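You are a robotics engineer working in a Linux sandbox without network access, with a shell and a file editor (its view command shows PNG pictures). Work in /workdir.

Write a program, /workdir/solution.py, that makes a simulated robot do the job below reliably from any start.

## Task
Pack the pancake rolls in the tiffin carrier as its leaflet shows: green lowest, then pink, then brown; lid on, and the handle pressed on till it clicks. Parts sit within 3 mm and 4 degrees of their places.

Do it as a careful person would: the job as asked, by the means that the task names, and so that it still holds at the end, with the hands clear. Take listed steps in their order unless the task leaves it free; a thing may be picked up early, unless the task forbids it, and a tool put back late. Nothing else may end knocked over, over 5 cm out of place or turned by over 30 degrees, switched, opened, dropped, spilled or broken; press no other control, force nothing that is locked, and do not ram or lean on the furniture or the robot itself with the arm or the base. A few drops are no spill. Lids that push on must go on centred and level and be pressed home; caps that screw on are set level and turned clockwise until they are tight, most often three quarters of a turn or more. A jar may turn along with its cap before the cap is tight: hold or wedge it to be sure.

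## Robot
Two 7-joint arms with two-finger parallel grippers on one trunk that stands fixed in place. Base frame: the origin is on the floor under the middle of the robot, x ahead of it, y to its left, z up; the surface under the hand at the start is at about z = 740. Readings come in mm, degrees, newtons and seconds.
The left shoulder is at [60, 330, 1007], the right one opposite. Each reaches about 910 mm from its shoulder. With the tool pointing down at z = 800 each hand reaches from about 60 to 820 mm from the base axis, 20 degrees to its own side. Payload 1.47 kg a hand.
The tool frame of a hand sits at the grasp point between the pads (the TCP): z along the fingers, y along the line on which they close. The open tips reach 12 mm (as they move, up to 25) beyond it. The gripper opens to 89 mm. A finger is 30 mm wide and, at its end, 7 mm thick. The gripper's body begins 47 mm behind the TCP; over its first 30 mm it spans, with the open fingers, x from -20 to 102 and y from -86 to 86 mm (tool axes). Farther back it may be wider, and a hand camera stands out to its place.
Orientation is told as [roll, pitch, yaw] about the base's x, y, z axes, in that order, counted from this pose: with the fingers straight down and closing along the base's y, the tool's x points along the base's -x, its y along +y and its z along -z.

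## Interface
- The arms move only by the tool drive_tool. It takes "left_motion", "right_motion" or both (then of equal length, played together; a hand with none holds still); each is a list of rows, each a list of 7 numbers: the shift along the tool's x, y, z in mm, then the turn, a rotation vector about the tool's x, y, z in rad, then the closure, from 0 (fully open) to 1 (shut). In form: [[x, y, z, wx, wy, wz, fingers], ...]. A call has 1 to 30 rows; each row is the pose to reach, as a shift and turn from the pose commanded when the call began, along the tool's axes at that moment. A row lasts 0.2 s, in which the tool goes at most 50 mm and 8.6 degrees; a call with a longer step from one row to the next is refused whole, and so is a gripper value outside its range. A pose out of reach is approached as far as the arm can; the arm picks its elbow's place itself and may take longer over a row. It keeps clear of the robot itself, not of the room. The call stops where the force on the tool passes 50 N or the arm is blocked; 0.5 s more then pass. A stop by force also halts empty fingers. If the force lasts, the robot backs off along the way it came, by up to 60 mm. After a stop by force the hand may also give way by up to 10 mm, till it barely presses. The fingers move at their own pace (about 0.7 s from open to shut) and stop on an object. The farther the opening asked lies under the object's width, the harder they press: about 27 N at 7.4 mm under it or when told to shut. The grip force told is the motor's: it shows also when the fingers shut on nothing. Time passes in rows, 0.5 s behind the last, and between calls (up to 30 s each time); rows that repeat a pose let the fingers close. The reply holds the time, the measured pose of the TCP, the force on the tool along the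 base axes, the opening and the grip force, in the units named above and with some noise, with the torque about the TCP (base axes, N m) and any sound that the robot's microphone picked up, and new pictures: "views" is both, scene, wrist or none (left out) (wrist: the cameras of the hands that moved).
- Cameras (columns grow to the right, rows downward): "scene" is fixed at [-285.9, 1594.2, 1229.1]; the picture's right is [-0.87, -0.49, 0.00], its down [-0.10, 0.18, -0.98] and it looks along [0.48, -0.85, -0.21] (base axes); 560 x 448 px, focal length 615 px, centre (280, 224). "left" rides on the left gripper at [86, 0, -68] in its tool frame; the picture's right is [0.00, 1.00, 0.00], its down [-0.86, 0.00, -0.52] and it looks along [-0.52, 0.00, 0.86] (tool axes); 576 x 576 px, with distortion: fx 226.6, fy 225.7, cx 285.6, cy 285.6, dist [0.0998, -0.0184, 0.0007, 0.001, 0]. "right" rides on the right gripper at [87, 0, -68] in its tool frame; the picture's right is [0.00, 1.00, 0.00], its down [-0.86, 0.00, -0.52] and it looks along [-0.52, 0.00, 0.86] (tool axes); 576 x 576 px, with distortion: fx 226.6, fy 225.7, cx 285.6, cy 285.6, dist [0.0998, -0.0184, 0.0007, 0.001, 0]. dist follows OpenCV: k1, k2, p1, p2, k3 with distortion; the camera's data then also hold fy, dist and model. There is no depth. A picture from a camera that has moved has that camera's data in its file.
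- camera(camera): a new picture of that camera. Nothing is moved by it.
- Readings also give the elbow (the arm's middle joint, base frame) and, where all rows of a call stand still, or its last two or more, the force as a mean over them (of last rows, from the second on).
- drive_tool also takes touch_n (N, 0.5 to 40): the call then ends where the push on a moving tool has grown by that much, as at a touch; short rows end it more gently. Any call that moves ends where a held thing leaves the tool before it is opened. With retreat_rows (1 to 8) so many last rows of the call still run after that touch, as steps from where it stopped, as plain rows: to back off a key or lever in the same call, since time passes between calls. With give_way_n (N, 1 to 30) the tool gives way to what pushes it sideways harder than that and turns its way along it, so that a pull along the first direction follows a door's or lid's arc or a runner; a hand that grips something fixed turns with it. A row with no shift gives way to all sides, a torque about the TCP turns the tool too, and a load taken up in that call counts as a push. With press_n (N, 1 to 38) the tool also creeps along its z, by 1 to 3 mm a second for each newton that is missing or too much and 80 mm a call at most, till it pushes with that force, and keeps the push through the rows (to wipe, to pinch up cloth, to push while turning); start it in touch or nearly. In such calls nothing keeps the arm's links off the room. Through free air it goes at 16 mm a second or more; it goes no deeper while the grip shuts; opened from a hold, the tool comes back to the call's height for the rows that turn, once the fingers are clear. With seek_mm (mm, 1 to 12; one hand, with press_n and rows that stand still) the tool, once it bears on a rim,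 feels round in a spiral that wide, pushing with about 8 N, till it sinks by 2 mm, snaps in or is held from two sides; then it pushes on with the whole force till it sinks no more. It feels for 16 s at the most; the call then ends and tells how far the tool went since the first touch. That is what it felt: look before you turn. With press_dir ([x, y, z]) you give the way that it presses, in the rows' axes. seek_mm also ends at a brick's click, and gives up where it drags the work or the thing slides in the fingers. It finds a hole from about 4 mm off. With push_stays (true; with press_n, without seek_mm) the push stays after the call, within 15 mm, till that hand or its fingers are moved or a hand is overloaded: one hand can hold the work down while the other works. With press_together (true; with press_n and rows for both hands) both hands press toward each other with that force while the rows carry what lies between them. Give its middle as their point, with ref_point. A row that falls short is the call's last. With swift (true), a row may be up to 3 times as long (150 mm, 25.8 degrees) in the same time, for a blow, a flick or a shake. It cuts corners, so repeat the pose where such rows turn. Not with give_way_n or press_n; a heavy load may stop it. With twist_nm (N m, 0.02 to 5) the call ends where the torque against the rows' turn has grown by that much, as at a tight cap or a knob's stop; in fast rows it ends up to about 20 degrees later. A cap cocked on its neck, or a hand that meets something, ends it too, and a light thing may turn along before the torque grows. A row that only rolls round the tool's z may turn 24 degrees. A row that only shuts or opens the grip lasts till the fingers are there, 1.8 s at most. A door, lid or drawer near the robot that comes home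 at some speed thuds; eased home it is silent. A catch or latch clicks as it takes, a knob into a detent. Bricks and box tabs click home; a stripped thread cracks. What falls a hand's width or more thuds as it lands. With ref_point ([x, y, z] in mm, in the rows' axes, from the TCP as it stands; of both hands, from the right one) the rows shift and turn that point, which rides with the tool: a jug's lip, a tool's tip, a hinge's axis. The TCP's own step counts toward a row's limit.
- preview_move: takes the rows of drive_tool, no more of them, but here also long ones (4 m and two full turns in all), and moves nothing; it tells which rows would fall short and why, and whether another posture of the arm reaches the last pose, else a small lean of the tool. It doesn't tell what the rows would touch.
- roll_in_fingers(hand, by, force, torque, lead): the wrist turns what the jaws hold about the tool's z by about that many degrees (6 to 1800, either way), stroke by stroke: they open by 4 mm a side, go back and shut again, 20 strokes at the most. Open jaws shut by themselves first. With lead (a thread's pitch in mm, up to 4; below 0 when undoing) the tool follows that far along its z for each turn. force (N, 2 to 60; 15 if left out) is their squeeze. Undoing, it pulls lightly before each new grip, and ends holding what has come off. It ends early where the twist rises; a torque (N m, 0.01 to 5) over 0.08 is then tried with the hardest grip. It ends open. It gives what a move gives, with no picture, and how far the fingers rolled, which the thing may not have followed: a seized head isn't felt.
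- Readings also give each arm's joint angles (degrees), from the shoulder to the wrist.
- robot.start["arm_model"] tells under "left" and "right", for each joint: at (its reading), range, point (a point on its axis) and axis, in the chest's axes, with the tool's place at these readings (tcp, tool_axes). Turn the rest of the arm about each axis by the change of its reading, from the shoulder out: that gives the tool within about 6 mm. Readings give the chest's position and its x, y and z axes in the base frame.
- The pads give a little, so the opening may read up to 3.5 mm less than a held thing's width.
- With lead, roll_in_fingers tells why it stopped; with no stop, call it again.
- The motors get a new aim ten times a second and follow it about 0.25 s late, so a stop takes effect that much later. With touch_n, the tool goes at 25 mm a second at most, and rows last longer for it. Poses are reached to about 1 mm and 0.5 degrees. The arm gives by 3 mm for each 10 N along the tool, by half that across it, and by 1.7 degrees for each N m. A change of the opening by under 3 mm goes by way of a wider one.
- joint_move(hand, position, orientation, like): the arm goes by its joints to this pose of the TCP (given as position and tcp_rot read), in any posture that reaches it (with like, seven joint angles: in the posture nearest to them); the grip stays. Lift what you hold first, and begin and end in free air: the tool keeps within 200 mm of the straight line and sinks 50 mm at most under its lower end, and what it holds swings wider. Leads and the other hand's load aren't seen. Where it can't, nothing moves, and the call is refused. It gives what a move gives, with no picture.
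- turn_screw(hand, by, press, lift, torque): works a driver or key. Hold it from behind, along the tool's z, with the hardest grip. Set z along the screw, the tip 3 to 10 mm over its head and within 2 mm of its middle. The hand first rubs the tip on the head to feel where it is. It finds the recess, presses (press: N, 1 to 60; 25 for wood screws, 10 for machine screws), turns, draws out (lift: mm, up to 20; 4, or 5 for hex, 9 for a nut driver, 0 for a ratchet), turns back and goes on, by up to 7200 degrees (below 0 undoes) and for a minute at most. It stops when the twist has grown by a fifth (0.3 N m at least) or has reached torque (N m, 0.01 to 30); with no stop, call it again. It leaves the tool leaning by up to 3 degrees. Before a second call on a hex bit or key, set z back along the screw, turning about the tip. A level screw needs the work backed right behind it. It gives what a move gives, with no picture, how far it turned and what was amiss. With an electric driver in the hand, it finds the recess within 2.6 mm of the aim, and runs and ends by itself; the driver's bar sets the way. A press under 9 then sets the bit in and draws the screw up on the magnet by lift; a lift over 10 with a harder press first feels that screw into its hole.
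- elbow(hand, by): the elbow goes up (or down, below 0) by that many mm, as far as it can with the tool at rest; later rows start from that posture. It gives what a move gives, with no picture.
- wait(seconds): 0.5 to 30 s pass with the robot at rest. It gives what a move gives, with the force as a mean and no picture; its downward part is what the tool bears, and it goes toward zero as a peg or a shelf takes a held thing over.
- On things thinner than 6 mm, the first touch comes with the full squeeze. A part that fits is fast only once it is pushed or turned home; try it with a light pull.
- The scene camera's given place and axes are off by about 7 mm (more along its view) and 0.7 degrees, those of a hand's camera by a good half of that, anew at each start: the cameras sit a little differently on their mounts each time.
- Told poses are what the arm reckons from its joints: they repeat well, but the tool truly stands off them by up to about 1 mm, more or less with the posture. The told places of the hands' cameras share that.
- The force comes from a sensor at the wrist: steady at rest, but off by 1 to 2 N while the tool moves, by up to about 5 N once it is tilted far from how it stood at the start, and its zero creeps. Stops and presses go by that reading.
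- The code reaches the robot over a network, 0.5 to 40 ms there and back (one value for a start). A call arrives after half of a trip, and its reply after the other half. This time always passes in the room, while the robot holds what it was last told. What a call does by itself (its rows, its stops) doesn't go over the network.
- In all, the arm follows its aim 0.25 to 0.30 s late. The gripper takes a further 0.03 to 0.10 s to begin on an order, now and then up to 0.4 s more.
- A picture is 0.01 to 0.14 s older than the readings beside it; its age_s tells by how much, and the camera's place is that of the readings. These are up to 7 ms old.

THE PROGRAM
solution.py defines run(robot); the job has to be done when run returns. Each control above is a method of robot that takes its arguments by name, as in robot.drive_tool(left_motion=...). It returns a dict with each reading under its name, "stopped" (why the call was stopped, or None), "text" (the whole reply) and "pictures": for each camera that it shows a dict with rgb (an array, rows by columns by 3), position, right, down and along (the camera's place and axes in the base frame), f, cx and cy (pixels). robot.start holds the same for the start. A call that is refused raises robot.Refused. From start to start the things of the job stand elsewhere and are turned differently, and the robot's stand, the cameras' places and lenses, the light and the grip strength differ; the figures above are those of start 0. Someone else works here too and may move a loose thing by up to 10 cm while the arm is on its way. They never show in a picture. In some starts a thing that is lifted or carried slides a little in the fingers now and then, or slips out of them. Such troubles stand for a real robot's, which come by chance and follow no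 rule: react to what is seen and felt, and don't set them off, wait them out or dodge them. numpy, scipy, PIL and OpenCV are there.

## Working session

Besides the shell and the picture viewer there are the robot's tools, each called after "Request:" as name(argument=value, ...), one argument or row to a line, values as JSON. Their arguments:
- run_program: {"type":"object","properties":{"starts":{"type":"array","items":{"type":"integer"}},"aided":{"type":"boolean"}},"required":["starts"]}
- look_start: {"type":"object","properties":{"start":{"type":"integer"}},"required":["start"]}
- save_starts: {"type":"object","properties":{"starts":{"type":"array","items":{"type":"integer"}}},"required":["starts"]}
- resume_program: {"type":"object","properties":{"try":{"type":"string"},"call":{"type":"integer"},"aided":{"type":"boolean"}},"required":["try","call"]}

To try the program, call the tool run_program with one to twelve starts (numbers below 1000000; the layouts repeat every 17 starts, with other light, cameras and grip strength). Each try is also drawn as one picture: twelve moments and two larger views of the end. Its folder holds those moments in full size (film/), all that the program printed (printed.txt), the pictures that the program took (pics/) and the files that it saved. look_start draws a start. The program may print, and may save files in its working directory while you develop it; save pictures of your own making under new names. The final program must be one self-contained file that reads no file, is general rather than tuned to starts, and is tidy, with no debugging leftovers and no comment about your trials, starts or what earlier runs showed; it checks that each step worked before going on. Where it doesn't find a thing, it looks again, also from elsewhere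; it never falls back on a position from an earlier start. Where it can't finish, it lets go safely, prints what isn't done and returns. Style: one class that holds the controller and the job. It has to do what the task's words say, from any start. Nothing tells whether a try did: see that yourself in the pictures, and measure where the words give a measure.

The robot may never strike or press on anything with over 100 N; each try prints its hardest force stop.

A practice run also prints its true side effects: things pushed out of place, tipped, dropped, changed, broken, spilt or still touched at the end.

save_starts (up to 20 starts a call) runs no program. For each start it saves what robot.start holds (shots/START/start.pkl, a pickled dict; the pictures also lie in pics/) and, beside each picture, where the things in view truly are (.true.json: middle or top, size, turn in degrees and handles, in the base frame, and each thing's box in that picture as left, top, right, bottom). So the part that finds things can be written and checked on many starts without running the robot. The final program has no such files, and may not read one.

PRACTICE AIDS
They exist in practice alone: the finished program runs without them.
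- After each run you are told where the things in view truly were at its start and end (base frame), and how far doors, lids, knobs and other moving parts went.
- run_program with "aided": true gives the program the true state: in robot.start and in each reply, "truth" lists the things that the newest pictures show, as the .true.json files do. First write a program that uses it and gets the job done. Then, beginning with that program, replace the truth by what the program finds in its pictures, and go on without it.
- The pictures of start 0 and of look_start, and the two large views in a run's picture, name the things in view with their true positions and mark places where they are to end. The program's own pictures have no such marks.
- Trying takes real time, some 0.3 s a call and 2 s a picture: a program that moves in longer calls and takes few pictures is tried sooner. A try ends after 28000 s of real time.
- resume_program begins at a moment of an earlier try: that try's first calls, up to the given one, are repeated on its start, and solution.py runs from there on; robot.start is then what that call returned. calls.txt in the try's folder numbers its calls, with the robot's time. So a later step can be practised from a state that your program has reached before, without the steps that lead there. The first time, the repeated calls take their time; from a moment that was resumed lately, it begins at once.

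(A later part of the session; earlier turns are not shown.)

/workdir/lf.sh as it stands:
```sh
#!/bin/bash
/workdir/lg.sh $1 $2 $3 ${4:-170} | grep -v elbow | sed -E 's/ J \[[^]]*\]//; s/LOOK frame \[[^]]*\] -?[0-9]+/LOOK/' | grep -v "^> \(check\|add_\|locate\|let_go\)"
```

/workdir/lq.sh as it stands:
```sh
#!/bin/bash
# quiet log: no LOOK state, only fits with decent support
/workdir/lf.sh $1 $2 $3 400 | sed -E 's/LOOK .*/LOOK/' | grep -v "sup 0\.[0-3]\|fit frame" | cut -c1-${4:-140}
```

```bash
cd /workdir && for d in runs/00[2-9]* runs/01[0-6]*; do echo "$d: $(grep -o 'openings=(3[0-9], [^)]*)' $d/solution.py | head -1) $(grep -A3 -n 'def close_on' $d/solution.py | tail -2 | tr -s ' ' | tr '\n' ' ' | cut -c1-220)"; done | awk -F: '!s[substr($1,1,8)]++'; cat runs/003_start0/printed.txt | head -50
```

```text
runs/002_start1:  
runs/003_start0:  
runs/004_start0:  
runs/005_start0:  
runs/006_start0:  
runs/007_start0:  
runs/008_start0:  
runs/009_start1:  
runs/010_start0: openings=(36, 24.5, 25.3, 29.2) 
runs/011_start1: openings=(36, 24.5, 25.3, 29.2) 
runs/012_start0: openings=(36, 24.5, 25.3, 29.2) 
runs/013_start0: openings=(36, 24.1, 24.8, 29.2) 
runs/014_start0: openings=(36, 24.3, 24.8, 29.2) 
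runs/015_start4: openings=(36, 24.3, 24.8, 29.2) 
runs/016_start14: openings=(36, 24.3, 24.8, 29.2) 
 t 1.4 [429.2, 330.3, 1040.7] [-0.2, 0.0, -0.1] F [-0.2, -0.2, -0.4] T [0.03, -0.02, 0.0] w 88.9 0.1 J [31.2, -24.1, -26.0, 125.7, -10.4, 76.4, -170.4] {}
 t 3.4 [719.8, -100.3, 1000.2] [0.1, -34.7, -0.3] F [-0.1, -0.2, 0.1] T [0.03, -0.03, 0.02] w 88.9 0.0 J [48.6, 26.5, -32.2, 94.5, 1.5, 30.1, -157.6] {}
 t 5.4 [819.6, -178.8, 980.0] [0.2, -35.0, -0.1] F [0.1, 0.2, -0.3] T [-0.02, -0.01, -0.01] w 88.9 0.1 J [24.6, 40.7, -17.6, 73.0, 5.7, 33.5, -169.2] {}
STOP None [820.  10. 980.] [8.185e+02 5.000e-01 9.797e+02]
 t 7.3 [818.5, 0.5, 979.7] [0.2, -35.0, -0.1] F [0.1, -0.1, -0.2] T [0.01, -0.01, 0.02] w 88.9 0.1 J [30.6, 68.7, -18.0, 21.8, 1.0, 58.7, -151.6] {}
 t 9.5 [790.5, -72.2, 899.9] [0.2, -35.0, -0.1] F [0.0, -0.3, -0.4] T [0.04, -0.04, 0.03] w 88.9 0.2 J [34.9, 46.9, -19.3, 76.0, -0.6, 26.4, -154.0] {}
 t 10.7 [789.7, -198.5, 881.6] [0.0, -25.2, 0.4] F [-0.2, 0.6, 0.0] T [-0.04, -0.01, -0.03] w 88.9 0.1 J [16.4, 42.8, -7.3, 79.1, 0.1, 33.5, -168.4] {}
taken
 t 12.1 [649.9, -221.9, 949.6] [-0.1, -0.2, 0.1] F [-0.1, -0.1, -0.9] T [0.02, 0.01, 0.0] w 88.9 0.1 J [13.5, 26.0, -3.9, 85.2, 1.6, 68.7, -170.7] {}
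 t 14.1 [728.1, -222.8, 861.1] [-0.2, -0.1, 0.1] F [0.1, 0.3, -0.2] T [-0.04, 0.02, 0.01] w 88.9 0.1 J [10.7, 48.3, -2.7, 63.5, 2.0, 68.2, -171.8] {}
 t 16.7 [727.1, -221.0, 859.6] [-0.3, 0.0, 30.9] F [0.2, 0.0, -0.2] T [0.01, 0.04, 0.0] w 88.9 0.1 J [-23.9, 84.2, 98.5, 59.4, -89.6, 100.3, -174.9] {}
STOP None [ 728. -280.  850.] [ 676.6 -252.8  849.8]
 t 18.5 [676.6, -252.8, 849.8] [-0.3, 0.0, 30.9] F [0.0, 0.0, -0.3] T [-0.01, 0.0, 0.0] w 88.9 0.0 J [-39.1, 86.7, 99.9, 81.1, -88.5, 100.3, -168.4] {}
STOP stopped in row 2 (right hand): the arm was blocked (upper arm on something outside); the commanded pose is now the measured one [ 450. -280. 1050.] [ 666.8 -251.7  858.4]
 t 19.4 [666.8, -251.7, 858.4] [-0.2, 0.1, 29.5] F [-0.1, -0.4, -0.2] T [0.05, -0.02, 0.0] w 88.9 0.2 J [-40.4, 86.0, 100.4, 83.4, -87.3, 100.9, -165.9] {'stopped': 'stopped in row 2 (right hand): the arm was blocked (upper arm on something outside); the commanded pose is now the measured one', 'stops so far': 1, 'stopped in row 2 (right hand)': 'the arm was blocked (upper arm on something outside); the commanded pose is now the measured one'}
 t 23.0 [599.6, 279.3, 900.6] [0.0, 0.1, 0.0] F [-0.6, 0.0, 0.1] T [0.0, -0.08, 0.0] w 88.9 0.0 J [124.0, -52.6, -97.2, 102.0, -53.9, 77.1, -140.7] {'stops so far': 1}
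 t 24.8 [590.4, 279.0, 829.7] [0.0, 0.1, 0.0] F [-0.1, 0.2, -0.2] T [-0.03, -0.02, 0.0] w 88.9 0.1 J [124.2, -56.5, -102.9, 107.9, -60.0, 69.8, -137.3] {'stops so far': 1}
 t 26.6 [590.7, 234.1, 830.6] [-0.2, 0.0, -45.1] F [-0.4, 0.2, 0.1] T [-0.04, -0.06, 0.0] w 88.9 0.0 J [128.7, -64.2, -97.8, 105.6, -66.4, 76.3, -175.5] {'stops so far': 1}
 t 29.7 [530.1, 266.6, 819.7] [0.2, -0.1, 45.0] F [0.1, -0.1, 0.3] T [0.01, 0.0, 0.01] w 88.9 0.1 J [116.8, -50.1, -100.6, 122.0, -58.2, 62.9, -87.9] {'stops so far': 1}
 t 32.3 [717.6, 459.0, 830.1] [-0.1, 0.0, -0.1] F [-0.1, 0.1, 0.1] T [-0.02, -0.01, 0.0] w 88.9 0.1 J [134.7, -70.0, -109.6, 64.8, -63.2, 81.9, -165.9] {'stops so far': 1}
 t 35.9 [519.6, 59.1, 999.6] [0.1, 0.1, 0.1] F [-0.1, 0.1, -0.2] T [-0.02, -0.02, 0.0] w 88.9 0.1 J [147.5, -43.7, -91.6, 94.7, -43.9, 85.6, -120.3] {'stops so far': 1}
 t 37.3 [485.2, 138.0, 950.8] [-0.2, 0.0, 0.0] F [0.0, -0.3, 0.6] T [0.05, -0.01, -0.01] w 88.9 0.1 J [124.2, -45.8, -81.5, 115.9, -46.4, 77.8, -121.3] {'stops so far': 1}
 t 39.9 [485.3, 138.2, 950.8] [-0.3, -0.4, -72.0] F [0.2, 0.2, -0.2] T [-0.02, 0.02, 0.01] w 88.9 0.0 J [146.3, -99.9, -54.0, 111.8, -85.8, 126.6, -175.7] {'stops so far': 1}
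time: 39.9
left_position: [485.3, 138.2, 950.8]
left_tcp_rot: [-0.3, -0.4, -72.0]
left_ft_force: [0.2, 0.2, -0.2]
left_ft_torque: [-0.02, 0.02, 0.01]
left_grip_width: 88.9
left_grip_force: 0.0
left_joint angles: [146.3, -99.9, -54.0, 111.8, -85.8, 126.6, -175.7]
left_elbow: [328.0, 458.1, 987.2]
left hand out of reach, approached as far as the arm can: row 10 (row 10: joint 7 at its end (1 is at the shoulder); short by 0.0 mm and 3.0 degrees)
right_position: [667.7, -252.1, 857.2]
right_tcp_rot: [-0.1, 0.1, 29.5]
right_ft_force: [0.2, -0.3, -0.3]
right_ft_torque: [0.04, 0.03, 0.0]
right_grip_width: 88.9
right_grip_force: 0.1
right_joint angles: [-40.3, 85.9, 100.3, 83.2, -87.2, 100.8, -166.0]
right_elbow: [316.1, -479.0, 1037.1]
left joints allow a turn about the tool's z of: [0.0, -350.0]
the right upper arm leant on something, up to 19 N
chest position: [-0.1, 0.1, 1007.0]
chest axes: [[1.0, 0.0, -0.0001], [0.0, 1.0, -0.0001], [0.0001, 0.0001, 1.0]]
stops so far: 1grep: runs/002_start1/solution.py: No such file or directory
grep: runs/002_start1/solution.py: No such file or directory
```

```bash
cd /workdir && python - <<'EOF'
import glob,re
for d in sorted(glob.glob('runs/0*')):
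    try: L=open(d+'/log.txt').read().splitlines()
    except: continue
    prev=None
    for l in L:
        m=re.match(r' +#(\d+) t\d+ drive (\w) (\d+) .* w (\S+) (\S+)(.*)',l)
        if not m: continue
        w,f=float(m[4]),float(m[5])
        if 14<w<28 and 2.9<f<15: print(d[5:],m[1],'rows',m[3],'prev',prev,'w',w,'F',f)
        prev=(w,f)
EOF
```

```text
016_start15 157 rows 2 prev (35.2, 0.0) w 25.5 F 3.7
016_start2 417 rows 6 prev (23.7, 2.6) w 23.7 F 3.0
016_start6 358 rows 2 prev (36.5, 0.1) w 18.8 F 10.9
```

```bash
cd /workdir && ./lq.sh 016_start6 350 372 200; echo; ./lq.sh 016_start15 150 165 200; grep -n -A14 'def close_on' runs/016_start6/solution.py; grep -n -B2 -A14 'def pick_up' runs/016_start6/solution.py | tail -5; grep -n -A12 "def set_opening" runs/016_start6/solution.py;  grep -n -B6 -A8 "narrower\|openings\[1\]" runs/016_start6/solution.py
```

```text
 #350 t647 r 3 [432.2 -83.8 967.5] [4.9 18.7 -153.4] F [0.1 -0.2 0.4] w 36.5 0.0 
 #352 t650 r 5 [409.4 -112.7 965.6] [13.9 18.4 -178.8] F [0.2 0.3 0.2] w 36.5 0.2 
 #354 t652 r 2 [404.6 -119.1 965.1] [15.8 18.5 176.4] F [0.3 -0.5 0.2] w 36.5 0.1 
 #355 t658 r 7 {3} [404.3 -119.4 827.2] [15.8 18.5 176.4] F [0.3 -0.2 0.3] w 36.5 0.0 
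 #356 LOOK
 fit brown [356] sup 0.90 [423.6 -142.8 752.2] -9.5 moved 0.1 0.7 err [0.6 -1.8 0.2] yaw -0.5 tilt 0.0/0
 #357 t662 r 14 {3} [422.7 -136.6 773.7] [16.1 18 175.5] F [0.3 -0.3 0.4] w 36.5 0.1 
 #358 t664 r 2 [422.6 -136.6 773.8] [16.1 17.9 175.5] F [0.3 -0.2 0.6] w 18.8 10.9 
 #359 t665 r 2 [422.6 -136.6 773.8] [16.1 17.9 175.5] F [0.3 -0.2 0.4] w 35.5 0.1 
 #360 t666 r 3 [403.7 -120.1 826.4] [15.5 18.5 176.4] F [0.3 0 0.4] w 35.5 0.1 
> search brown 
 #361 t668 r 7 [361.8 -156.8 991.3] [15.5 18.5 176.5] F [0.4 -0.1 0.2] w 35.5 0.1 
 #362 LOOK
 fit brown [362] sup 0.61 [423.8 -144.4 752] 174.1 moved 1.4 5.9 err [0.8 -1.4 0] yaw 3.1 tilt 0.0/1
 fit brown [362] sup 0.60 [423.8 -144.4 752] 174.0 moved 1.5 6.0 err [0.8 -1.4 0] yaw 3.0 tilt 0.0/1
 fit brown [362] sup 0.69 [321.9 -270.6 752] -137.0 moved 2.7 3.0 err [-101.1 -127.6 -0] yaw 52.0 tilt 0.0/1
 fit brown [362] sup 0.70 [321.9 -270.5 752] -137.0 moved 2.7 3.0 err [-101.1 -127.5 -0] yaw 52.0 tilt 0.0/1
 #364 t672 r 5 [272.2 -98.6 972.5] [15.6 18.5 176.5] F [0.3 -0.2 0.5] w 35.5 0.0 
 #365 LOOK
 fit brown [362, 365] sup 0.58 [423.7 -145.9 750] 170.4 moved 2.5 3.7 
 fit brown [362, 365] sup 0.68 [424.4 -145.5 747.1] 170.6 moved 5.1 3.7 
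!! pick_up RuntimeError('the fingers missed the brown')
 #367 t675 r 6 [363.7 18.5 967.3] [0 20.2 171.3] F [-0.1 0.1 0.5] w 35.5 0.0 
 #368 LOOK
 fit tin [368] sup 0.78 [449.4 39.9 835.2] -2.4 moved 0.8 0.1 err [0.4 -1.1 0.7] yaw -0.4 tilt 0.1/0
 fit brown [368] sup 0.96 [407.8 42.2 851.1] -92.5 moved 0.2 0.4 err [-0.2 -0.8 0.1] yaw 0.5 tilt 0.0/0
 misfit brown 0.23 [-41.6 0.6 15.9]
> pick_up brown right [425.8 -139.9 768.5 -9 15 -1.4]
 #370 t681 r 4 [415.7 -95.2 963.5] [12.1 2.7 172] F [0 -0.1 0] w 35.5 0.1 
 #372 t683 r 2 [430 -124.9 962.3] [15 -1.3 170.3] F [0.3 -0.1 0] w 35.5 0.0 

 #150 t282 r 7 [595.3 -167.1 967.9] [3.4 25.2 111.7] F [0.4 -0.5 0] w 35.2 0.1 
 #152 t285 r 9 [586.5 -298.4 965.8] [16.4 23.7 69.3] F [0.5 -0.6 0.2] w 35.2 0.1 
 #154 t292 r 7 {3} [586.6 -299.1 829.5] [16.5 24.5 69.3] F [0.4 -0.8 -0.2] w 35.2 0.0 
 #155 LOOK
 fit green [155] sup 0.90 [556.8 -314.3 756] -117.1 moved 0.5 0.4 err [0.8 0.7 -0] yaw -0.1 tilt 0.0/0
 #156 t296 r 14 {3} [563.9 -314.4 777.5] [16.2 24.2 69.7] F [0.3 -1 0.2] w 35.2 0.0 
 #157 t298 r 2 [563.8 -314.2 777.6] [16.2 24.2 69.7] F [0.1 -0.9 0.1] w 25.5 3.7 ['stopped in row 2 (right hand): the held thing left the tool; the commanded pose is now the measured one']
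 #158 t299 r 2 [563.8 -314.2 777.6] [16.2 24.2 69.7] F [0.1 -0.8 0.4] w 24.8 1.7 
 #159 t301 r 6 [563 -313.6 827.9] [16.2 24.1 69.7] F [0.1 -1 -0.5] w 24.8 1.9 
> lay_roll 1 
 #160 LOOK
 fit green [160] sup 0.75 [556.7 -313.6 805.8] -117.1 moved 0.8 0.3 err [0.7 1.4 -0.2] yaw -1.1 tilt 0.3/0
 #161 t305 r 17 [575.6 -100.4 973.5] [16.6 23.5 165.7] F [0.6 -0.4 -0.6] w 24.8 1.8 
 #163 t308 r 4 [576.4 -49.4 974.5] [16.4 23.8 -172.3] F [0.4 -0.8 -0.7] w 24.8 1.3 
 #164 LOOK
 fit tin [164] sup 0.88 [656.1 6 744.9] -89.1 moved 0.4 0.1 err [0.1 0 0.4] yaw -0.1 tilt 0.0/0
 #165 t309 r 4 [654.4 -19.5 966.4] [16.4 23.7 -172.4] F [0.2 -0.7 -0.6] w 24.8 2.4 
1097-            self.search(other)
1098-        if missing or gap(believed, thing.pose)[0] > 10:
1099-            raise RuntimeError(f"something has been moved at the {thing.kind}")
1100-        self.settle(thing)
1101-        tool = thing.pose @ grip
475:    def set_opening(self, opening):
476-        """Moves the fingers alone."""
477-        self.opening[self.hand] = opening
478-        if self.drive([self.tool] * 2):
479-            self.drive([self.tool] * 2)
480-
481-    @staticmethod
482-    def arm_at(tool, hand):
483-        """Where the elbow, the wrist and the back of the hand are for a pose of the tool."""
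484-        axis, shoulder, swing = tool[:3, 2], SHOULDER[hand], np.radians(ELBOW_SWING * SIDE[hand])
485-        back, elbow = tool[:3, 3] - HAND_LENGTH * axis, shoulder + [50, -120 * SIDE[hand], 120]
486-        for _ in range(2):
487-            wrist = back - WRIST_OFFSET * unit(back - elbow - axis * ((back - elbow) @ axis))
1099-            raise RuntimeError(f"something has been moved at the {thing.kind}")
1100-        self.settle(thing)
1101-        tool = thing.pose @ grip
1102-        if self.move(backed_off(tool, 35), tool, step=5, touch_n=3) and gap(self.tool, tool)[0] > 3:
1103-            self.move(above)
1104-            raise RuntimeError(f"the fingers met something beside the {thing.kind}")
1105:        self.set_opening(PARTS[thing.kind].openings[1])
1106-        if not self.holds(thing):
1107-            self.set_opening(self.opening_for(thing))
1108-            self.move(above)
1109-            self.search(thing)
1110-            raise RuntimeError(f"the fingers missed the {thing.kind}")
1111-        self.load, self.in_hand, self.errand = thing, inv(grip), errand
1112-        self.carry(self.way_down(thing.kind, thing.pose)[0], step=12)
1113-
```

```bash
cd /workdir && for d in runs/01[7-9]* runs/02[0-3]*; do echo "== $d"; head -c 2500 $d/printed.txt; done; cat extra.py | head -70; cat resume.py
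```

```text
== runs/017_start26
A 35.6/0.1(0.9) 25.2/0.7(1.8L)
A 36.0/0.1(1.1) 24.5/1.4(1.2)
A 35.6/0.0(1.1) 24.5/1.4(1.9L)
A 36.0/0.1(1.1) 24.8/0.8(1.1)
A 35.6/0.2(1.2) 24.8/1.1(1.7L)
A 35.6/0.1(1.1) 24.8/0.2(1.8L)
A 35.6/0.1(1.1) 24.1/0.9(1.2)
C 29.2/0.1(1.3) 56.2/0.0(1.2) 36.0/0.1(1.1) 24.5/0.5(1.1)
C 29.2/0.0(1.2) 56.5/0.0(1.1) 36.4/0.1(1.3) 24.8/0.9(1.2)
C 29.5/0.1(0.9) 55.4/0.1(1.1) 35.6/0.1(1.2) 24.5/0.2(1.6L)
C 29.2/0.2(0.9) 56.5/0.0(1.3) 36.4/0.2(1.2) 24.5/0.1(1.1)
C 29.5/0.0(1.2) 55.4/0.0(1.3) 35.6/0.1(1.5) 24.8/0.6(1.2)
C 28.8/0.0(1.1) 55.4/0.1(1.3) 35.6/0.1(1.2) 24.8/0.2(1.1)
C 28.8/0.0(1.1) 55.4/0.1(1.2) 35.6/0.1(1.1) 24.1/0.9(1.1)
D 29.2/0.1(1.2) 36.0/0.1(1.1) 24.5/0.5(3.6)
D 29.5/0.0(0.9) 35.6/0.1(1.1) 24.8/0.6(4.7)
D 28.8/0.1(0.9) 35.6/0.2(1.2) 24.8/0.2(4.0)
D 28.8/0.1(1.2) 35.6/0.2(1.1) 24.5/0.3(3.8)
D 29.2/0.1(1.2) 36.4/0.1(1.1) 25.2/0.1(3.9)
D 28.8/0.1(1.2) 36.0/0.1(1.1) 25.2/0.4(3.4)
D 29.2/0.1(0.9) 36.0/0.0(1.1) 24.1/0.9(3.8)
E 28.8/0.1(1.1) 24.5/0.7(1.1)
E 29.2/0.1(1.2) 24.5/0.6(1.1)
E 29.2/0.0(1.1) 24.5/0.4(1.2)
E 29.5/0.0(0.9) 24.8/0.3(1.1)
E 28.8/0.1(1.2) 24.8/0.1(1.1)
E 28.8/0.1(1.2) 24.1/1.0(0.9)
E 29.2/0.1(1.1) 24.5/0.3(1.2)
B 29.2/0.1(1.1) 36.4/0.1(1.1) 24.5/0.5(1.2)
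B 29.5/0.0(1.1) 35.6/0.1(1.2) 24.8/0.5(1.1)
B 29.5/0.0(0.9) 35.6/0.1(1.2) 24.8/0.7(1.1)
B 28.8/0.1(1.1) 35.6/0.0(1.2) 24.8/0.5(1.5)
B 28.8/0.0(1.1) 36.0/0.0(1.2) 24.1/0.9(1.1)
B 29.2/0.1(1.1) 36.0/0.1(1.2) 24.5/0.4(1.1)
B 29.2/0.0(1.1) 36.4/0.1(1.2) 24.5/0.1(1.1)
== runs/018_start26
27.7 25.2/1.8(1.6L) | 28.1 24.8/1.8(0.9) | 28.4 24.8/2.1(1.9L) | 28.4 24.8/1.5(1.1) | 28.1 24.5/1.7(0.9) | 28.4 24.8/1.5(0.9)
28.1 24.5/1.1(0.9) | 28.4 24.8/1.2(0.9) | 28.1 24.5/2.2(0.9) | 28.4 24.8/1.1(2.0L) | 28.4 24.5/1.8(1.9L) | 28.4 24.8/1.4(1.1)
27.7 24.5/1.8(0.9) | 28.4 24.8/1.4(1.1) | 27.7 24.5/1.6(0.9) | 28.4 24.8/1.3(1.1) | 27.7 24.5/1.9(1.0) | 28.4 25.2/1.0(1.2)
28.1 24.8/1.4(1.0) | 28.4 24.8/1.7(2.0L) | 28.4 24.8/1.3(1.2) | 27.7 24.5/1.6(1.0) | 28.4 24.8/1.4(1.2) | 28.1 24.5/1.4(0.9)
28.4 24.8/0.9(0.9) | 28.1 24.5/1.4(0.9) | 28.4 24.8/2.1(2.1L) | 28.4 24.8/1.3(1.1) | 27.7 24.5/1.4(0.9) | 28.4 25.2/1.2(1.1)
28.1 24.8/1.9(0.9) | 28.4 24.5/9.1(1.3) | 28.4 24.5/1.6(1.8L) | 28.4 24.8/0.5(0.9) | 27.7 25.6/0.0(1.8L) | 28.4 24.8/0.0(1.1)
27.7 24.8/0.2(0.9) | 28.1 24.1/1.1(0.9) | 28.1 24.5/0.5(0.9) | 28.4 24.5/0.2(1.1) | 28.4 24.5/0.4(1.1) | 28.4 24.8/0.2(1.2)
28.8 24.8/0.9(1.2) | 27.7 24.1/1.0(1.0) | 28.1 24.5/0.8(1.0) | 28.4 24.5/0.1(1.1) | 28.4 24.5/0.1(0.9) | 28.4 24.8/0.4(1.1)
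28.8 24.8/0.4(0.9) | 27.7 24.1/0.4(0.9) | 28.1 24.5/0.3(0.9) | 28.1 24.5/0.6(0.9) | 28.4 24.5/0.3(1.2) | 28.4 24.8/0.4(1.2)
28.8 24.8/0.2(1.2) | 27.7 24.1/1.2(1.0) | 28.1 24.5/0.9(0.9) | 28.4 24.5/0.4(1.0) | 28.4 24.5/0.1(0.9) | 28.4 24.8/0.5(1.1)
== runs/019_start26
25.9/1.0(1.7L) 23.8/2.9(1.1) | 25.6/1.1(1.1) 23.0/3.9(1.1) | 25.6/0.2(1.7L) 23.0/3.2(1.2) | 25.9/0.1(1.1) 23.0/2.8(1.2)
25.9/0.3(1.1) 23.0/2.7(1.2) | 25.9/0.4(1.2) 23.0/2.6(1.1) | 25.9/0.6(1.2) 23.0/2.1(1.1) | 25.9/0.3(1.2) 23.0/2.2(1.1)
25.9/0.4(1.2) 23.0/2.5(1.1) | 25.9/0.6(1.2) 23.0/2.3(0.9) | 25.9/0.3(1.1) 23.0/1.9(1.1) | 25.9/0.5(1.1) 23.0/2.5(1.1)
25.9/0.8(1.1) 23.0/2.1(1.1) | 25.9/0.4(1.1) 23.0/2.3(1.6) | 25.9/0.4(1.1) 23.0/2.4(1.2) | 25.9/0.1(1.1) 23.0/1.9(1.2)
25.9/0.0(1.1) 23.0/2.2(1.2) | 25.9/0.3(1.1) 23.0/2.2(1.2) | 25.9/0.7(1.2) 23.0/2.3(1.1) | 25.9/0.4(1.2) 23.0/2.5(1.1)
25.9/0.6(1.2) 23.0/2.5(1.1) | 25.9/0.3(1.2) 22.7/3.2(1.1) | 25.6/0.3(1.1) 22.7/3.2(0.9) | 25.6/0.3(1.1) 23.0/3.0(1.1)
25.9/0.5(1.1) 23.0/2.8(1.1) | 25.9/0.4(1.1) 23.0/2.2(1.1) | 25.9/0.4(1.1) 23.0/2.7(1.1) | 25.9/0.8(1.1) 23.0/2.9(1.2)
25.9/0.5(1.1) 23.0/2.9(1.2) | 25.9/0.3(1.1) 23.0/2.6(1.2) | 25.9/0.3(1.1) 23.0/2.8(1.2) | 25.9/0.4(1.2) 23.0/2.2(1.1)
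25.9/0.2(1.2) 23.0/2.6(1.1) | 25.9/1.1(1.2) 22.7/3.1(1.1) | 25.6/0.0(1.2) 22.7/3.3(0.9) | 25.6/0.7(1.1) 23.0/2.5(0.9)
== runs/020_start26
['stopped', 'text', 'every row is in reach', 'pictures'] ['stopped', 'text', 'taken', 'pictures']
35.6/0.0(1.0) 25.6/4.8(0.7) 25.9/1.4(1.0) 25.9/0.7(1.0) 25.9/0.9(0.8)
35.6/0.0(1.1) 28.8/0.2(1.3) 25.9/0.5(1.0) 25.9/0.6(1.0) 25.9/0.4(0.7L)
36.0/0.1(1.1) 25.9/0.4(1.3) 25.9/0.4(1.0) 25.9/0.5(1.0) 25.9/0.4(0.8)
36.0/0.1(1.1) 25.2/0.9(0.7) 25.2/0.1(1.0) 25.2/0.6(1.1) 25.2/0.6(0.7)
36.4/0.1(1.1) 25.6/1.1(1.3) 25.6/1.0(1.0) 25.6/0.3(1.0) 25.6/0.1(0.7)
35.6/0.1(1.2) 25.9/0.6(0.7) 25.6/0.7(1.0) 25.6/0.3(1.0) 25.6/0.8(0.8)
35.6/0.0(1.1) 25.9/0.2(1.3) 25.9/0.4(1.0) 25.9/0.5(1.0) 25.9/0.7(0.8)
36.0/0.0(1.1) 25.9/0.5(0.7) 25.9/0.9(1.0) 26.3/1.3(1.1) 25.9/0.6(0.7)
36.0/0.1(1.1) 25.6/0.6(1.3) 25.6/0.9(1.0) 25.6/0.5(1.0) 25.6/0.9(0.8)
36.4/0.1(1.1) 25.6/0.5(0.7) 25.6/0.4(1.0) 25.6/0.6(1.0) 25.6/0.5(0.8)
35.6/0.0(1.1) 25.6/0.3(1.3) 25.6/0.5(1.0) 25.6/0.3(1.0) 25.6/0.0(0.7)
35.6/0.1(1.2) 25.9/0.1(1.2) 25.9/0.1(1.1) 25.9/0.3(1.0) 25.9/0.2(0.7)
35.6/0.1(1.1) 25.9/0.4(1.3) 25.9/0.2(1.0) 25.9/0.2(1.0) 25.9/0.1(0.8)
36.0/0.1(1.1) 25.9/1.0(1.3) 25.9/0.2(1.0) 25.9/0.4(1.0) 25.9/0.0(0.7)
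36.0/0.1(1.2) 25.2/0.9(1.2) 25.2/0.9(1.0) 25.2/0.7(1.0) 25.2/0.7(0.8)
36.4/0.0(1.1) 25.6/0.9(1.3) 25.6/0.5(1.0) 25.6/0.5(1.0) 25.6/0.2(0.7)
35.6/0.1(1.2) 25.6/0.5(1.2) 25.6/0.6(1.1) 25.6/0.3(1.0) 25.6/0.1(0.7)
35.6/0.0(1.1) 25.9/0.1(1.3) 25.9/0.3(1.0) 25.9/0.4(1.0) 25.9/0.4(0.8)
35.6/0.2(1.1) 25.9/0.7(1.3) 25.9/0.4(1.0) 25.9/0.9(1.0) 25.9/0.1(0.7)
36.0/0.1(1.2) 25.9/0.0(0.7) 25.9/0.1(1.0) 25.9/0.3(1.1) 25.9/0.3(0.7)
36.0/0.1(1.1) 25.2/0.9(1.3) 25.2/0.4(1.0) 25.2/0.5(1.0) 25.2/0.6(0.7)
36.4/0.0(1.2) 25.6/0.7(0.7) 25.6/0.3(1.0) 25.6/0.0(1.1) 25.6/0.8(0.7)
35.6/0.0(1.1) 25.6/0.1(1.3) 25.6/0.3(1.0) 25.6/0.4(1.0) 25.6/0.1(0.7)
35.6/0.0(1.2) 25.9/0.1(0.7) 25.9/0.3(1.0) 25.9/0.4(1.0) 25.9/0.1(0.8)
== runs/021_start26
11 [25.9, 1.0, 1.1, False, 22.7, 2.0, 1.8, True]
17 [25.9, 0.1, 1.1, False, 22.7, 0.9, 1.7, True]
26 [25.6, 0.0, 1.1, False, 22.3, 1.2, 1.8, True]
51 [25.9, 0.1, 1.1, False, 22.7, 0.1, 1.7, True]
111 [25.6, 0.0, 1.2, False, 24.8, 1.0, 1.6, True]
[25.68  0.16  1.18  0.03 22.78  1.21  1.17  0.07]
[25.55  0.06  1.13  0.   22.68  0.53  1.15  0.03]
[25.59  0.06  1.15  0.   22.73  0.55  1.09  0.03]
[25.59  0.07  1.13  0.   22.67  0.48  1.09  0.  ]
[25.53  0.07  1.14  0.   22.65  0.5   1.12  0.  ]
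max [25.9  1.   2.   1.  24.8  2.8  1.8  1. ] min [25.2  0.   1.1  0.  22.3  0.   0.9  0. ]
L1 [0] slow2 [ 11  15  17  19  21  26  27  29  32  34  36  38  40  41  44  46  48  49  50  51  55  58  62  65  67  71  76  77  80  84  89  91  92  96  98 103 106 111 116 129 131 138 141 143 147 150 152 154 156
 159 163 167 169 172 174 177 180 183 185 187 190 193 195 199]
== runs/022_start26
108 [25.2, 0.2, 1.7, True, 25.6, 0.9, 0.9, False]
[25.24  0.67  1.17  0.   25.24  0.77  0.97  0.07]
[25.31  0.47  1.17  0.   25.31  0.57  0.93  0.  ]
[25.21  0.54  1.17  0.   25.27  0.65  0.93  0.  ]
[25.3   0.45  1.13  0.   25.35  0.54  0.96  0.  ]
[25.15  0.46  1.16  0.   25.21  0.56  0.93  0.  ]
[25.31  0.45  1.15  0.   25.36  0.53  0.92  0.  ]
[25.21  0.57  1.16  0.   25.26  0.5   0.95  0.  ]
[25.28  0.46  1.17  0.07 25.35  0.57  0.93  0.  ]
max [25.9  2.2  1.7  1.  25.9  1.9  1.4  1. ] min [23.8  0.   1.1  0.  23.8  0.   0.9  0. ]
[0.1  0.2  0.35 0.5  0.7  1.95]
== runs/023_start26
25.1 w 25.2 F 1.17 weight 0.6 [ -6.   3. -22.] 1 
25.5 w 25.6 F 1.13 weight 0.5 [ -7.   3. -27.] 6 
25.9 w 25.9 F 0.88 weight 0.3 [ -6.   3. -26.] 5 L
26.2 w 25.6 F 0.07 weight 0.5 [  38.   -4. -188.] 180 L
25.1 w 24.8 F 0.07 weight -0.2 [  40.  -10. -243.] 180 L
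25.5 w 25.6 F 0.02 weight 0.3 [  59.  -16. -347.] 180 L
25.9 w 25.6 F 0.03 weight 0.0 [ 120.  -23. -450.] 180 L
26.2 w 25.6 F 0.07 weight 0.1 [ 121.  -23. -451.] 180 
25.1 w 24.8 F 0.07 weight 0.1 [ 121.  -24. -451.] 180 
25.5 w 25.6 F 0.08 weight 0.3 [ 120.  -24. -451.] 180 
25.9 w 25.6 F 0.07 weight -0.1 [ 120.  -24. -450.] 180 
26.2 w 25.6 F 0.07 weight 0.0 [ 120.  -24. -450.] 180 
25.1 w 24.8 F 0.08 weight -0.1 [ 121.  -24. -451.] 180 
25.5 w 25.6 F 0.07 weight -0.1 [ 120.  -24. -451.] 180 
25.9 w 25.6 F 0.03 weight 0.2 [ 121.  -24. -450.] 180 
26.2 w 25.6 F 0.03 weight 0.3 [ 121.  -23. -451.] 180 
25.1 w 24.8 F 0.08 weight 0.3 [ 120.  -24. -451.] 180 
25.5 w 25.6 F 0.08 weight -0.2 [ 121.  -24. -451.] 180 
25.9 w 25.6 F 0.10 weight 0.1 [ 120.  -23. -450.] 180 
26.2 w 25.6 F 0.10 weight -0.3 [ 120.  -24. -451.] 180 
25.1 w 24.8 F 0.05 weight 0.3 [ 121.  -23. -451.] 180 
25.5 w 25.6 F 0.07 weight 0.1 [ 120.  -23. -450.] 180 
25.9 w 25.6 F 0.02 weight -0.1 [ 120.  -24. -451.] 180 
26.2 w 25.6 F 0.08 weight 0.0 [ 120.  -24. -450.] 180 
def extra(p):
    p.work_with('left')
    for pos,az,t in (([560,250,1050],0,60),([620,200,1130],-20,70),([560,120,960],-10,60)):
        p.move(pose_of(pos,attitude(az,0,t))); p.look()
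    p.park()
"""resume.py RUN CALL [extra.py]: builds solution.py that restores the packer's beliefs at that look."""
from lab import *
import base64
run,n=sys.argv[1],int(sys.argv[2]); RV=runviews(run); r=RV[n][0]; last=RV[max(RV)][0]
st=pickle.load(open('shots/%d/start.pkl'%(int(run.split('start')[1])%17),'rb'))
S=dict(things=[None if q is None else q.tolist() for k,q in r['things']],load=r['load'],mount={h:m.tolist() for h,m in last['mount'].items()},colour={h:m.tolist() for h,m in last['colour'].items()},corner=last['corner'].tolist(),hand=r['view'].hand,start={k:st[k] for k in('arm_model','chest position')})
code='''
_S=%r
def _restore(p):
    p.robot.start={**p.robot.start,**_S['start']}; p.state=p.robot.start; p.hand=_S['hand']; p.robot.n=%d
    p.mount={h:np.array(m) for h,m in _S['mount'].items()}; p.table_colour={h:np.float32(m) for h,m in _S['colour'].items()}; p.corner=np.array(_S['corner'])
    p.on_table=(MAP[...,0]<p.corner[0])&(MAP[...,0]>p.corner[0]-750)&(MAP[...,1]>p.corner[1])
    p.opening={h:p.state[h+'_grip_width'] for h in SIDE}
    for t,q in zip(p.things,_S['things']): t.pose=None if q is None else np.array(q)
    if _S['load'] is not None:
        p.load=p.things[_S['load']]; p.in_hand=inv(p.tool)@p.load.pose; p.opening[p.hand]=PARTS[p.load.kind].openings[1]
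        p.errand={'tin':p.thread_tin,'lid':p.set_lid,'handle':p.press_handle}.get(p.load.kind,p.put_aside)
    ins=sorted([t for t in p.others(p.frame,p.load) if p.in_carrier(t.pose) and PARTS[t.kind].openings],key=lambda t:t.pose[2,3])
    p.stack+=[t for t in ins if t.kind not in LAYERS]; p.packed_rolls=[t for t in ins if t.kind in LAYERS and t.pose[2,3]<p.stack[-1].pose[2,3]]
    p.skip=[0,1,3,5,7,8][len(p.stack)-1]
    if 'before' in globals(): before(p)
_c=Dev.complete
def _complete(p,k):
    p.skip-=1
    if p.skip<0: _c(p,k)
Dev.survey=_restore; Dev.complete=_complete
'''%(json.loads(json.dumps(S,default=lambda o:o.tolist())),n)
open('solution.py','w').write(''.join(open(f).read() for f in sorted(glob.glob('src/*.py'))+['dev.py'])+code+''.join(open(f).read() for f in sys.argv[3:]))
```

```bash
cd /workdir && cat crop.py; python crop.py none brown 016_start6:356 016_start6:362 016_start6:365 && echo ok; ./lq.sh 016_start6 372 400 200
```

```text
"""crop.py KINDS CENTREKIND run:n ... : zoomed crops round the top tin (or a kind), beliefs after the look."""
from lab import *
ims=[]; K=sys.argv[1].split(',')
for a in sys.argv[3:]:
    run,n=a.split(':'); RV=runviews(run); n=int(n); p,v=at(RV,n); N=sorted(RV)
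    if N[-1]>n:
        for th,(k,q) in zip(p.things,RV[N[N.index(n)+1]][0]['things']):
            if th is not p.load: th.pose=q
    c=max([t for t in p.others() if t.kind==sys.argv[2]],key=lambda t:t.pose[2,3])
    x,y=(project(v,apply(c.pose,[0,0,25]))*3).astype(int).clip(420,1728-420)
    ims.append(draw(p,v,[t for t in p.others() if t.kind in K],3)[y-420:y+420,x-420:x+420])
mont(ims,'/tmp/a.png',2)
ok
 #372 t683 r 2 [430 -124.9 962.3] [15 -1.3 170.3] F [0.3 -0.1 0] w 35.5 0.0 
 #373 t689 r 7 {3} [429.3 -125.3 825.9] [15.2 -1.4 170.8] F [0.2 -0.1 0.2] w 35.5 0.0 
 #374 LOOK
 fit brown [374] sup 0.49 [421 -145.3 747.2] 170.3 moved 3.4 0.3 err [-2 -2.3 -4.8] yaw -0.7 tilt 1.4/1
 fit brown [374] sup 0.48 [421.1 -145 747.2] 172.1 moved 3.3 1.5 err [-1.9 -2 -4.8] yaw 1.1 tilt 1.4/1
 #375 t693 r 14 {3} [422.2 -138.1 770.4] [15.1 -1.4 170.2] F [0 -0.3 0.8] w 35.5 0.1 ['TOUCH14']
 #376 t694 r 2 [422.2 -138.1 770.3] [15.1 -1.4 170.2] F [0.2 0.2 -0.1] w 24.5 0.1 
 #377 t695 r 2 [422.2 -138.1 770.4] [15.1 -1.4 170.2] F [0.3 0 0.1] w 35.5 0.0 
 #378 t696 r 3 [429.1 -125.3 825.5] [15.2 -1.4 170.7] F [0.3 0 0] w 35.5 0.0 
> search brown 
 #379 t699 r 9 [364.5 -136.5 986.6] [0.2 20.1 171.2] F [0.5 -0.1 0.2] w 35.5 0.2 
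 #380 LOOK
 fit brown [380] sup 0.67 [424.2 -144 752] 173.3 moved 1.3 6.7 err [1.2 -2 0] yaw 2.3 tilt 0.0/1
 fit brown [380] sup 0.67 [424.2 -144 752] 173.3 moved 1.3 6.7 err [1.2 -2 0] yaw 2.3 tilt 0.0/1
 fit brown [380] sup 0.67 [299.3 -291.6 752] -137.5 moved 1.7 2.5 err [-123.7 -149.6 0] yaw 51.5 tilt 0.0/1
 fit brown [380] sup 0.68 [299.4 -291.5 752] -137.5 moved 1.6 2.5 err [-123.6 -149.5 0] yaw 51.5 tilt 0.0/1
 #382 t703 r 5 [277.4 -75.9 967.2] [-0.2 20.2 171] F [0.3 -0.1 0.3] w 35.5 0.0 
 #383 LOOK
 fit brown [380, 383] sup 0.70 [424.8 -143.5 748.4] 171.8 moved 3.7 3.3 
 fit brown [380, 383] sup 0.70 [424.7 -143.4 748.5] 171.8 moved 3.6 3.3 
!! pick_up RuntimeError('the fingers missed the brown')
 #385 t706 r 5 [363 19.3 967.6] [-0.1 20.1 171] F [0.1 -0.1 0.4] w 35.5 0.1 
 #386 LOOK
 fit tin [386] sup 0.78 [449.6 40 835.3] -2.4 moved 0.2 0.1 err [0.6 -1 0.8] yaw -0.4 tilt 0.1/0
 fit brown [386] sup 0.95 [408 42.3 851.1] -92.3 moved 0.2 0.2 err [0 -0.7 0.1] yaw 0.7 tilt 0.0/0
 misfit brown 0.23 [-41.6 0.6 15.8]
> pick_up brown right [422.9 -149 769.7 -7.4 -15 3]
 #388 t712 r 5 [408.8 -133.6 964.6] [-12.6 5.8 170.9] F [0.4 0.2 0] w 35.5 0.1 
 #389 t713 r 2 [418.1 -164.1 962.6] [-14.7 3 172.1] F [0.2 0.1 0.1] w 35.5 0.0 
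 #390 t717 r 4 {3} [417.2 -163.1 873] [-15.1 2.8 172.1] F [0.2 0.1 0.1] w 35.5 0.0 
 #392 t721 r 3 {3} [418.1 -163.9 827.5] [-15.1 2.8 171.6] F [0.1 0.2 0.2] w 35.5 0.1 
 #393 LOOK
 fit brown [393] sup 0.54 [422.8 -144.3 748.3] 169.5 moved 2.1 2.2 err [-0.2 -2.3 -3.7] yaw -1.5 tilt 2.9/1
 fit brown [393] sup 0.54 [422.8 -144.3 748.3] 169.5 moved 2.1 2.2 err [-0.2 -2.3 -3.7] yaw -1.5 tilt 2.9/1
 #394 t725 r 14 {3} [421.1 -150.5 770.5] [-15.2 2.9 169.5] F [0.1 0 1.1] w 35.5 0.1 ['TOUCH14']
 #395 t726 r 2 [421 -150.5 770.6] [-15.2 2.9 169.5] F [0.3 0.1 0.5] w 24.8 0.1 
 #396 t727 r 2 [421 -150.5 770.6] [-15.2 2.9 169.5] F [0.2 0 0.3] w 35.5 0.1 
 #397 t728 r 3 [418.1 -163.9 827.2] [-15 2.6 171.4] F [0.2 -0.1 0.3] w 35.5 0.1 
> search brown 
 #398 t730 r 5 [404.6 -158 968.5] [-11.6 7.2 170.9] F [0.1 0.1 0.3] w 35.5 0.0 
 #400 t732 r 2 [378.9 -144 980.5] [-3.7 16 171.1] F [0.4 -0.1 0.2] w 35.5 0.1 
```

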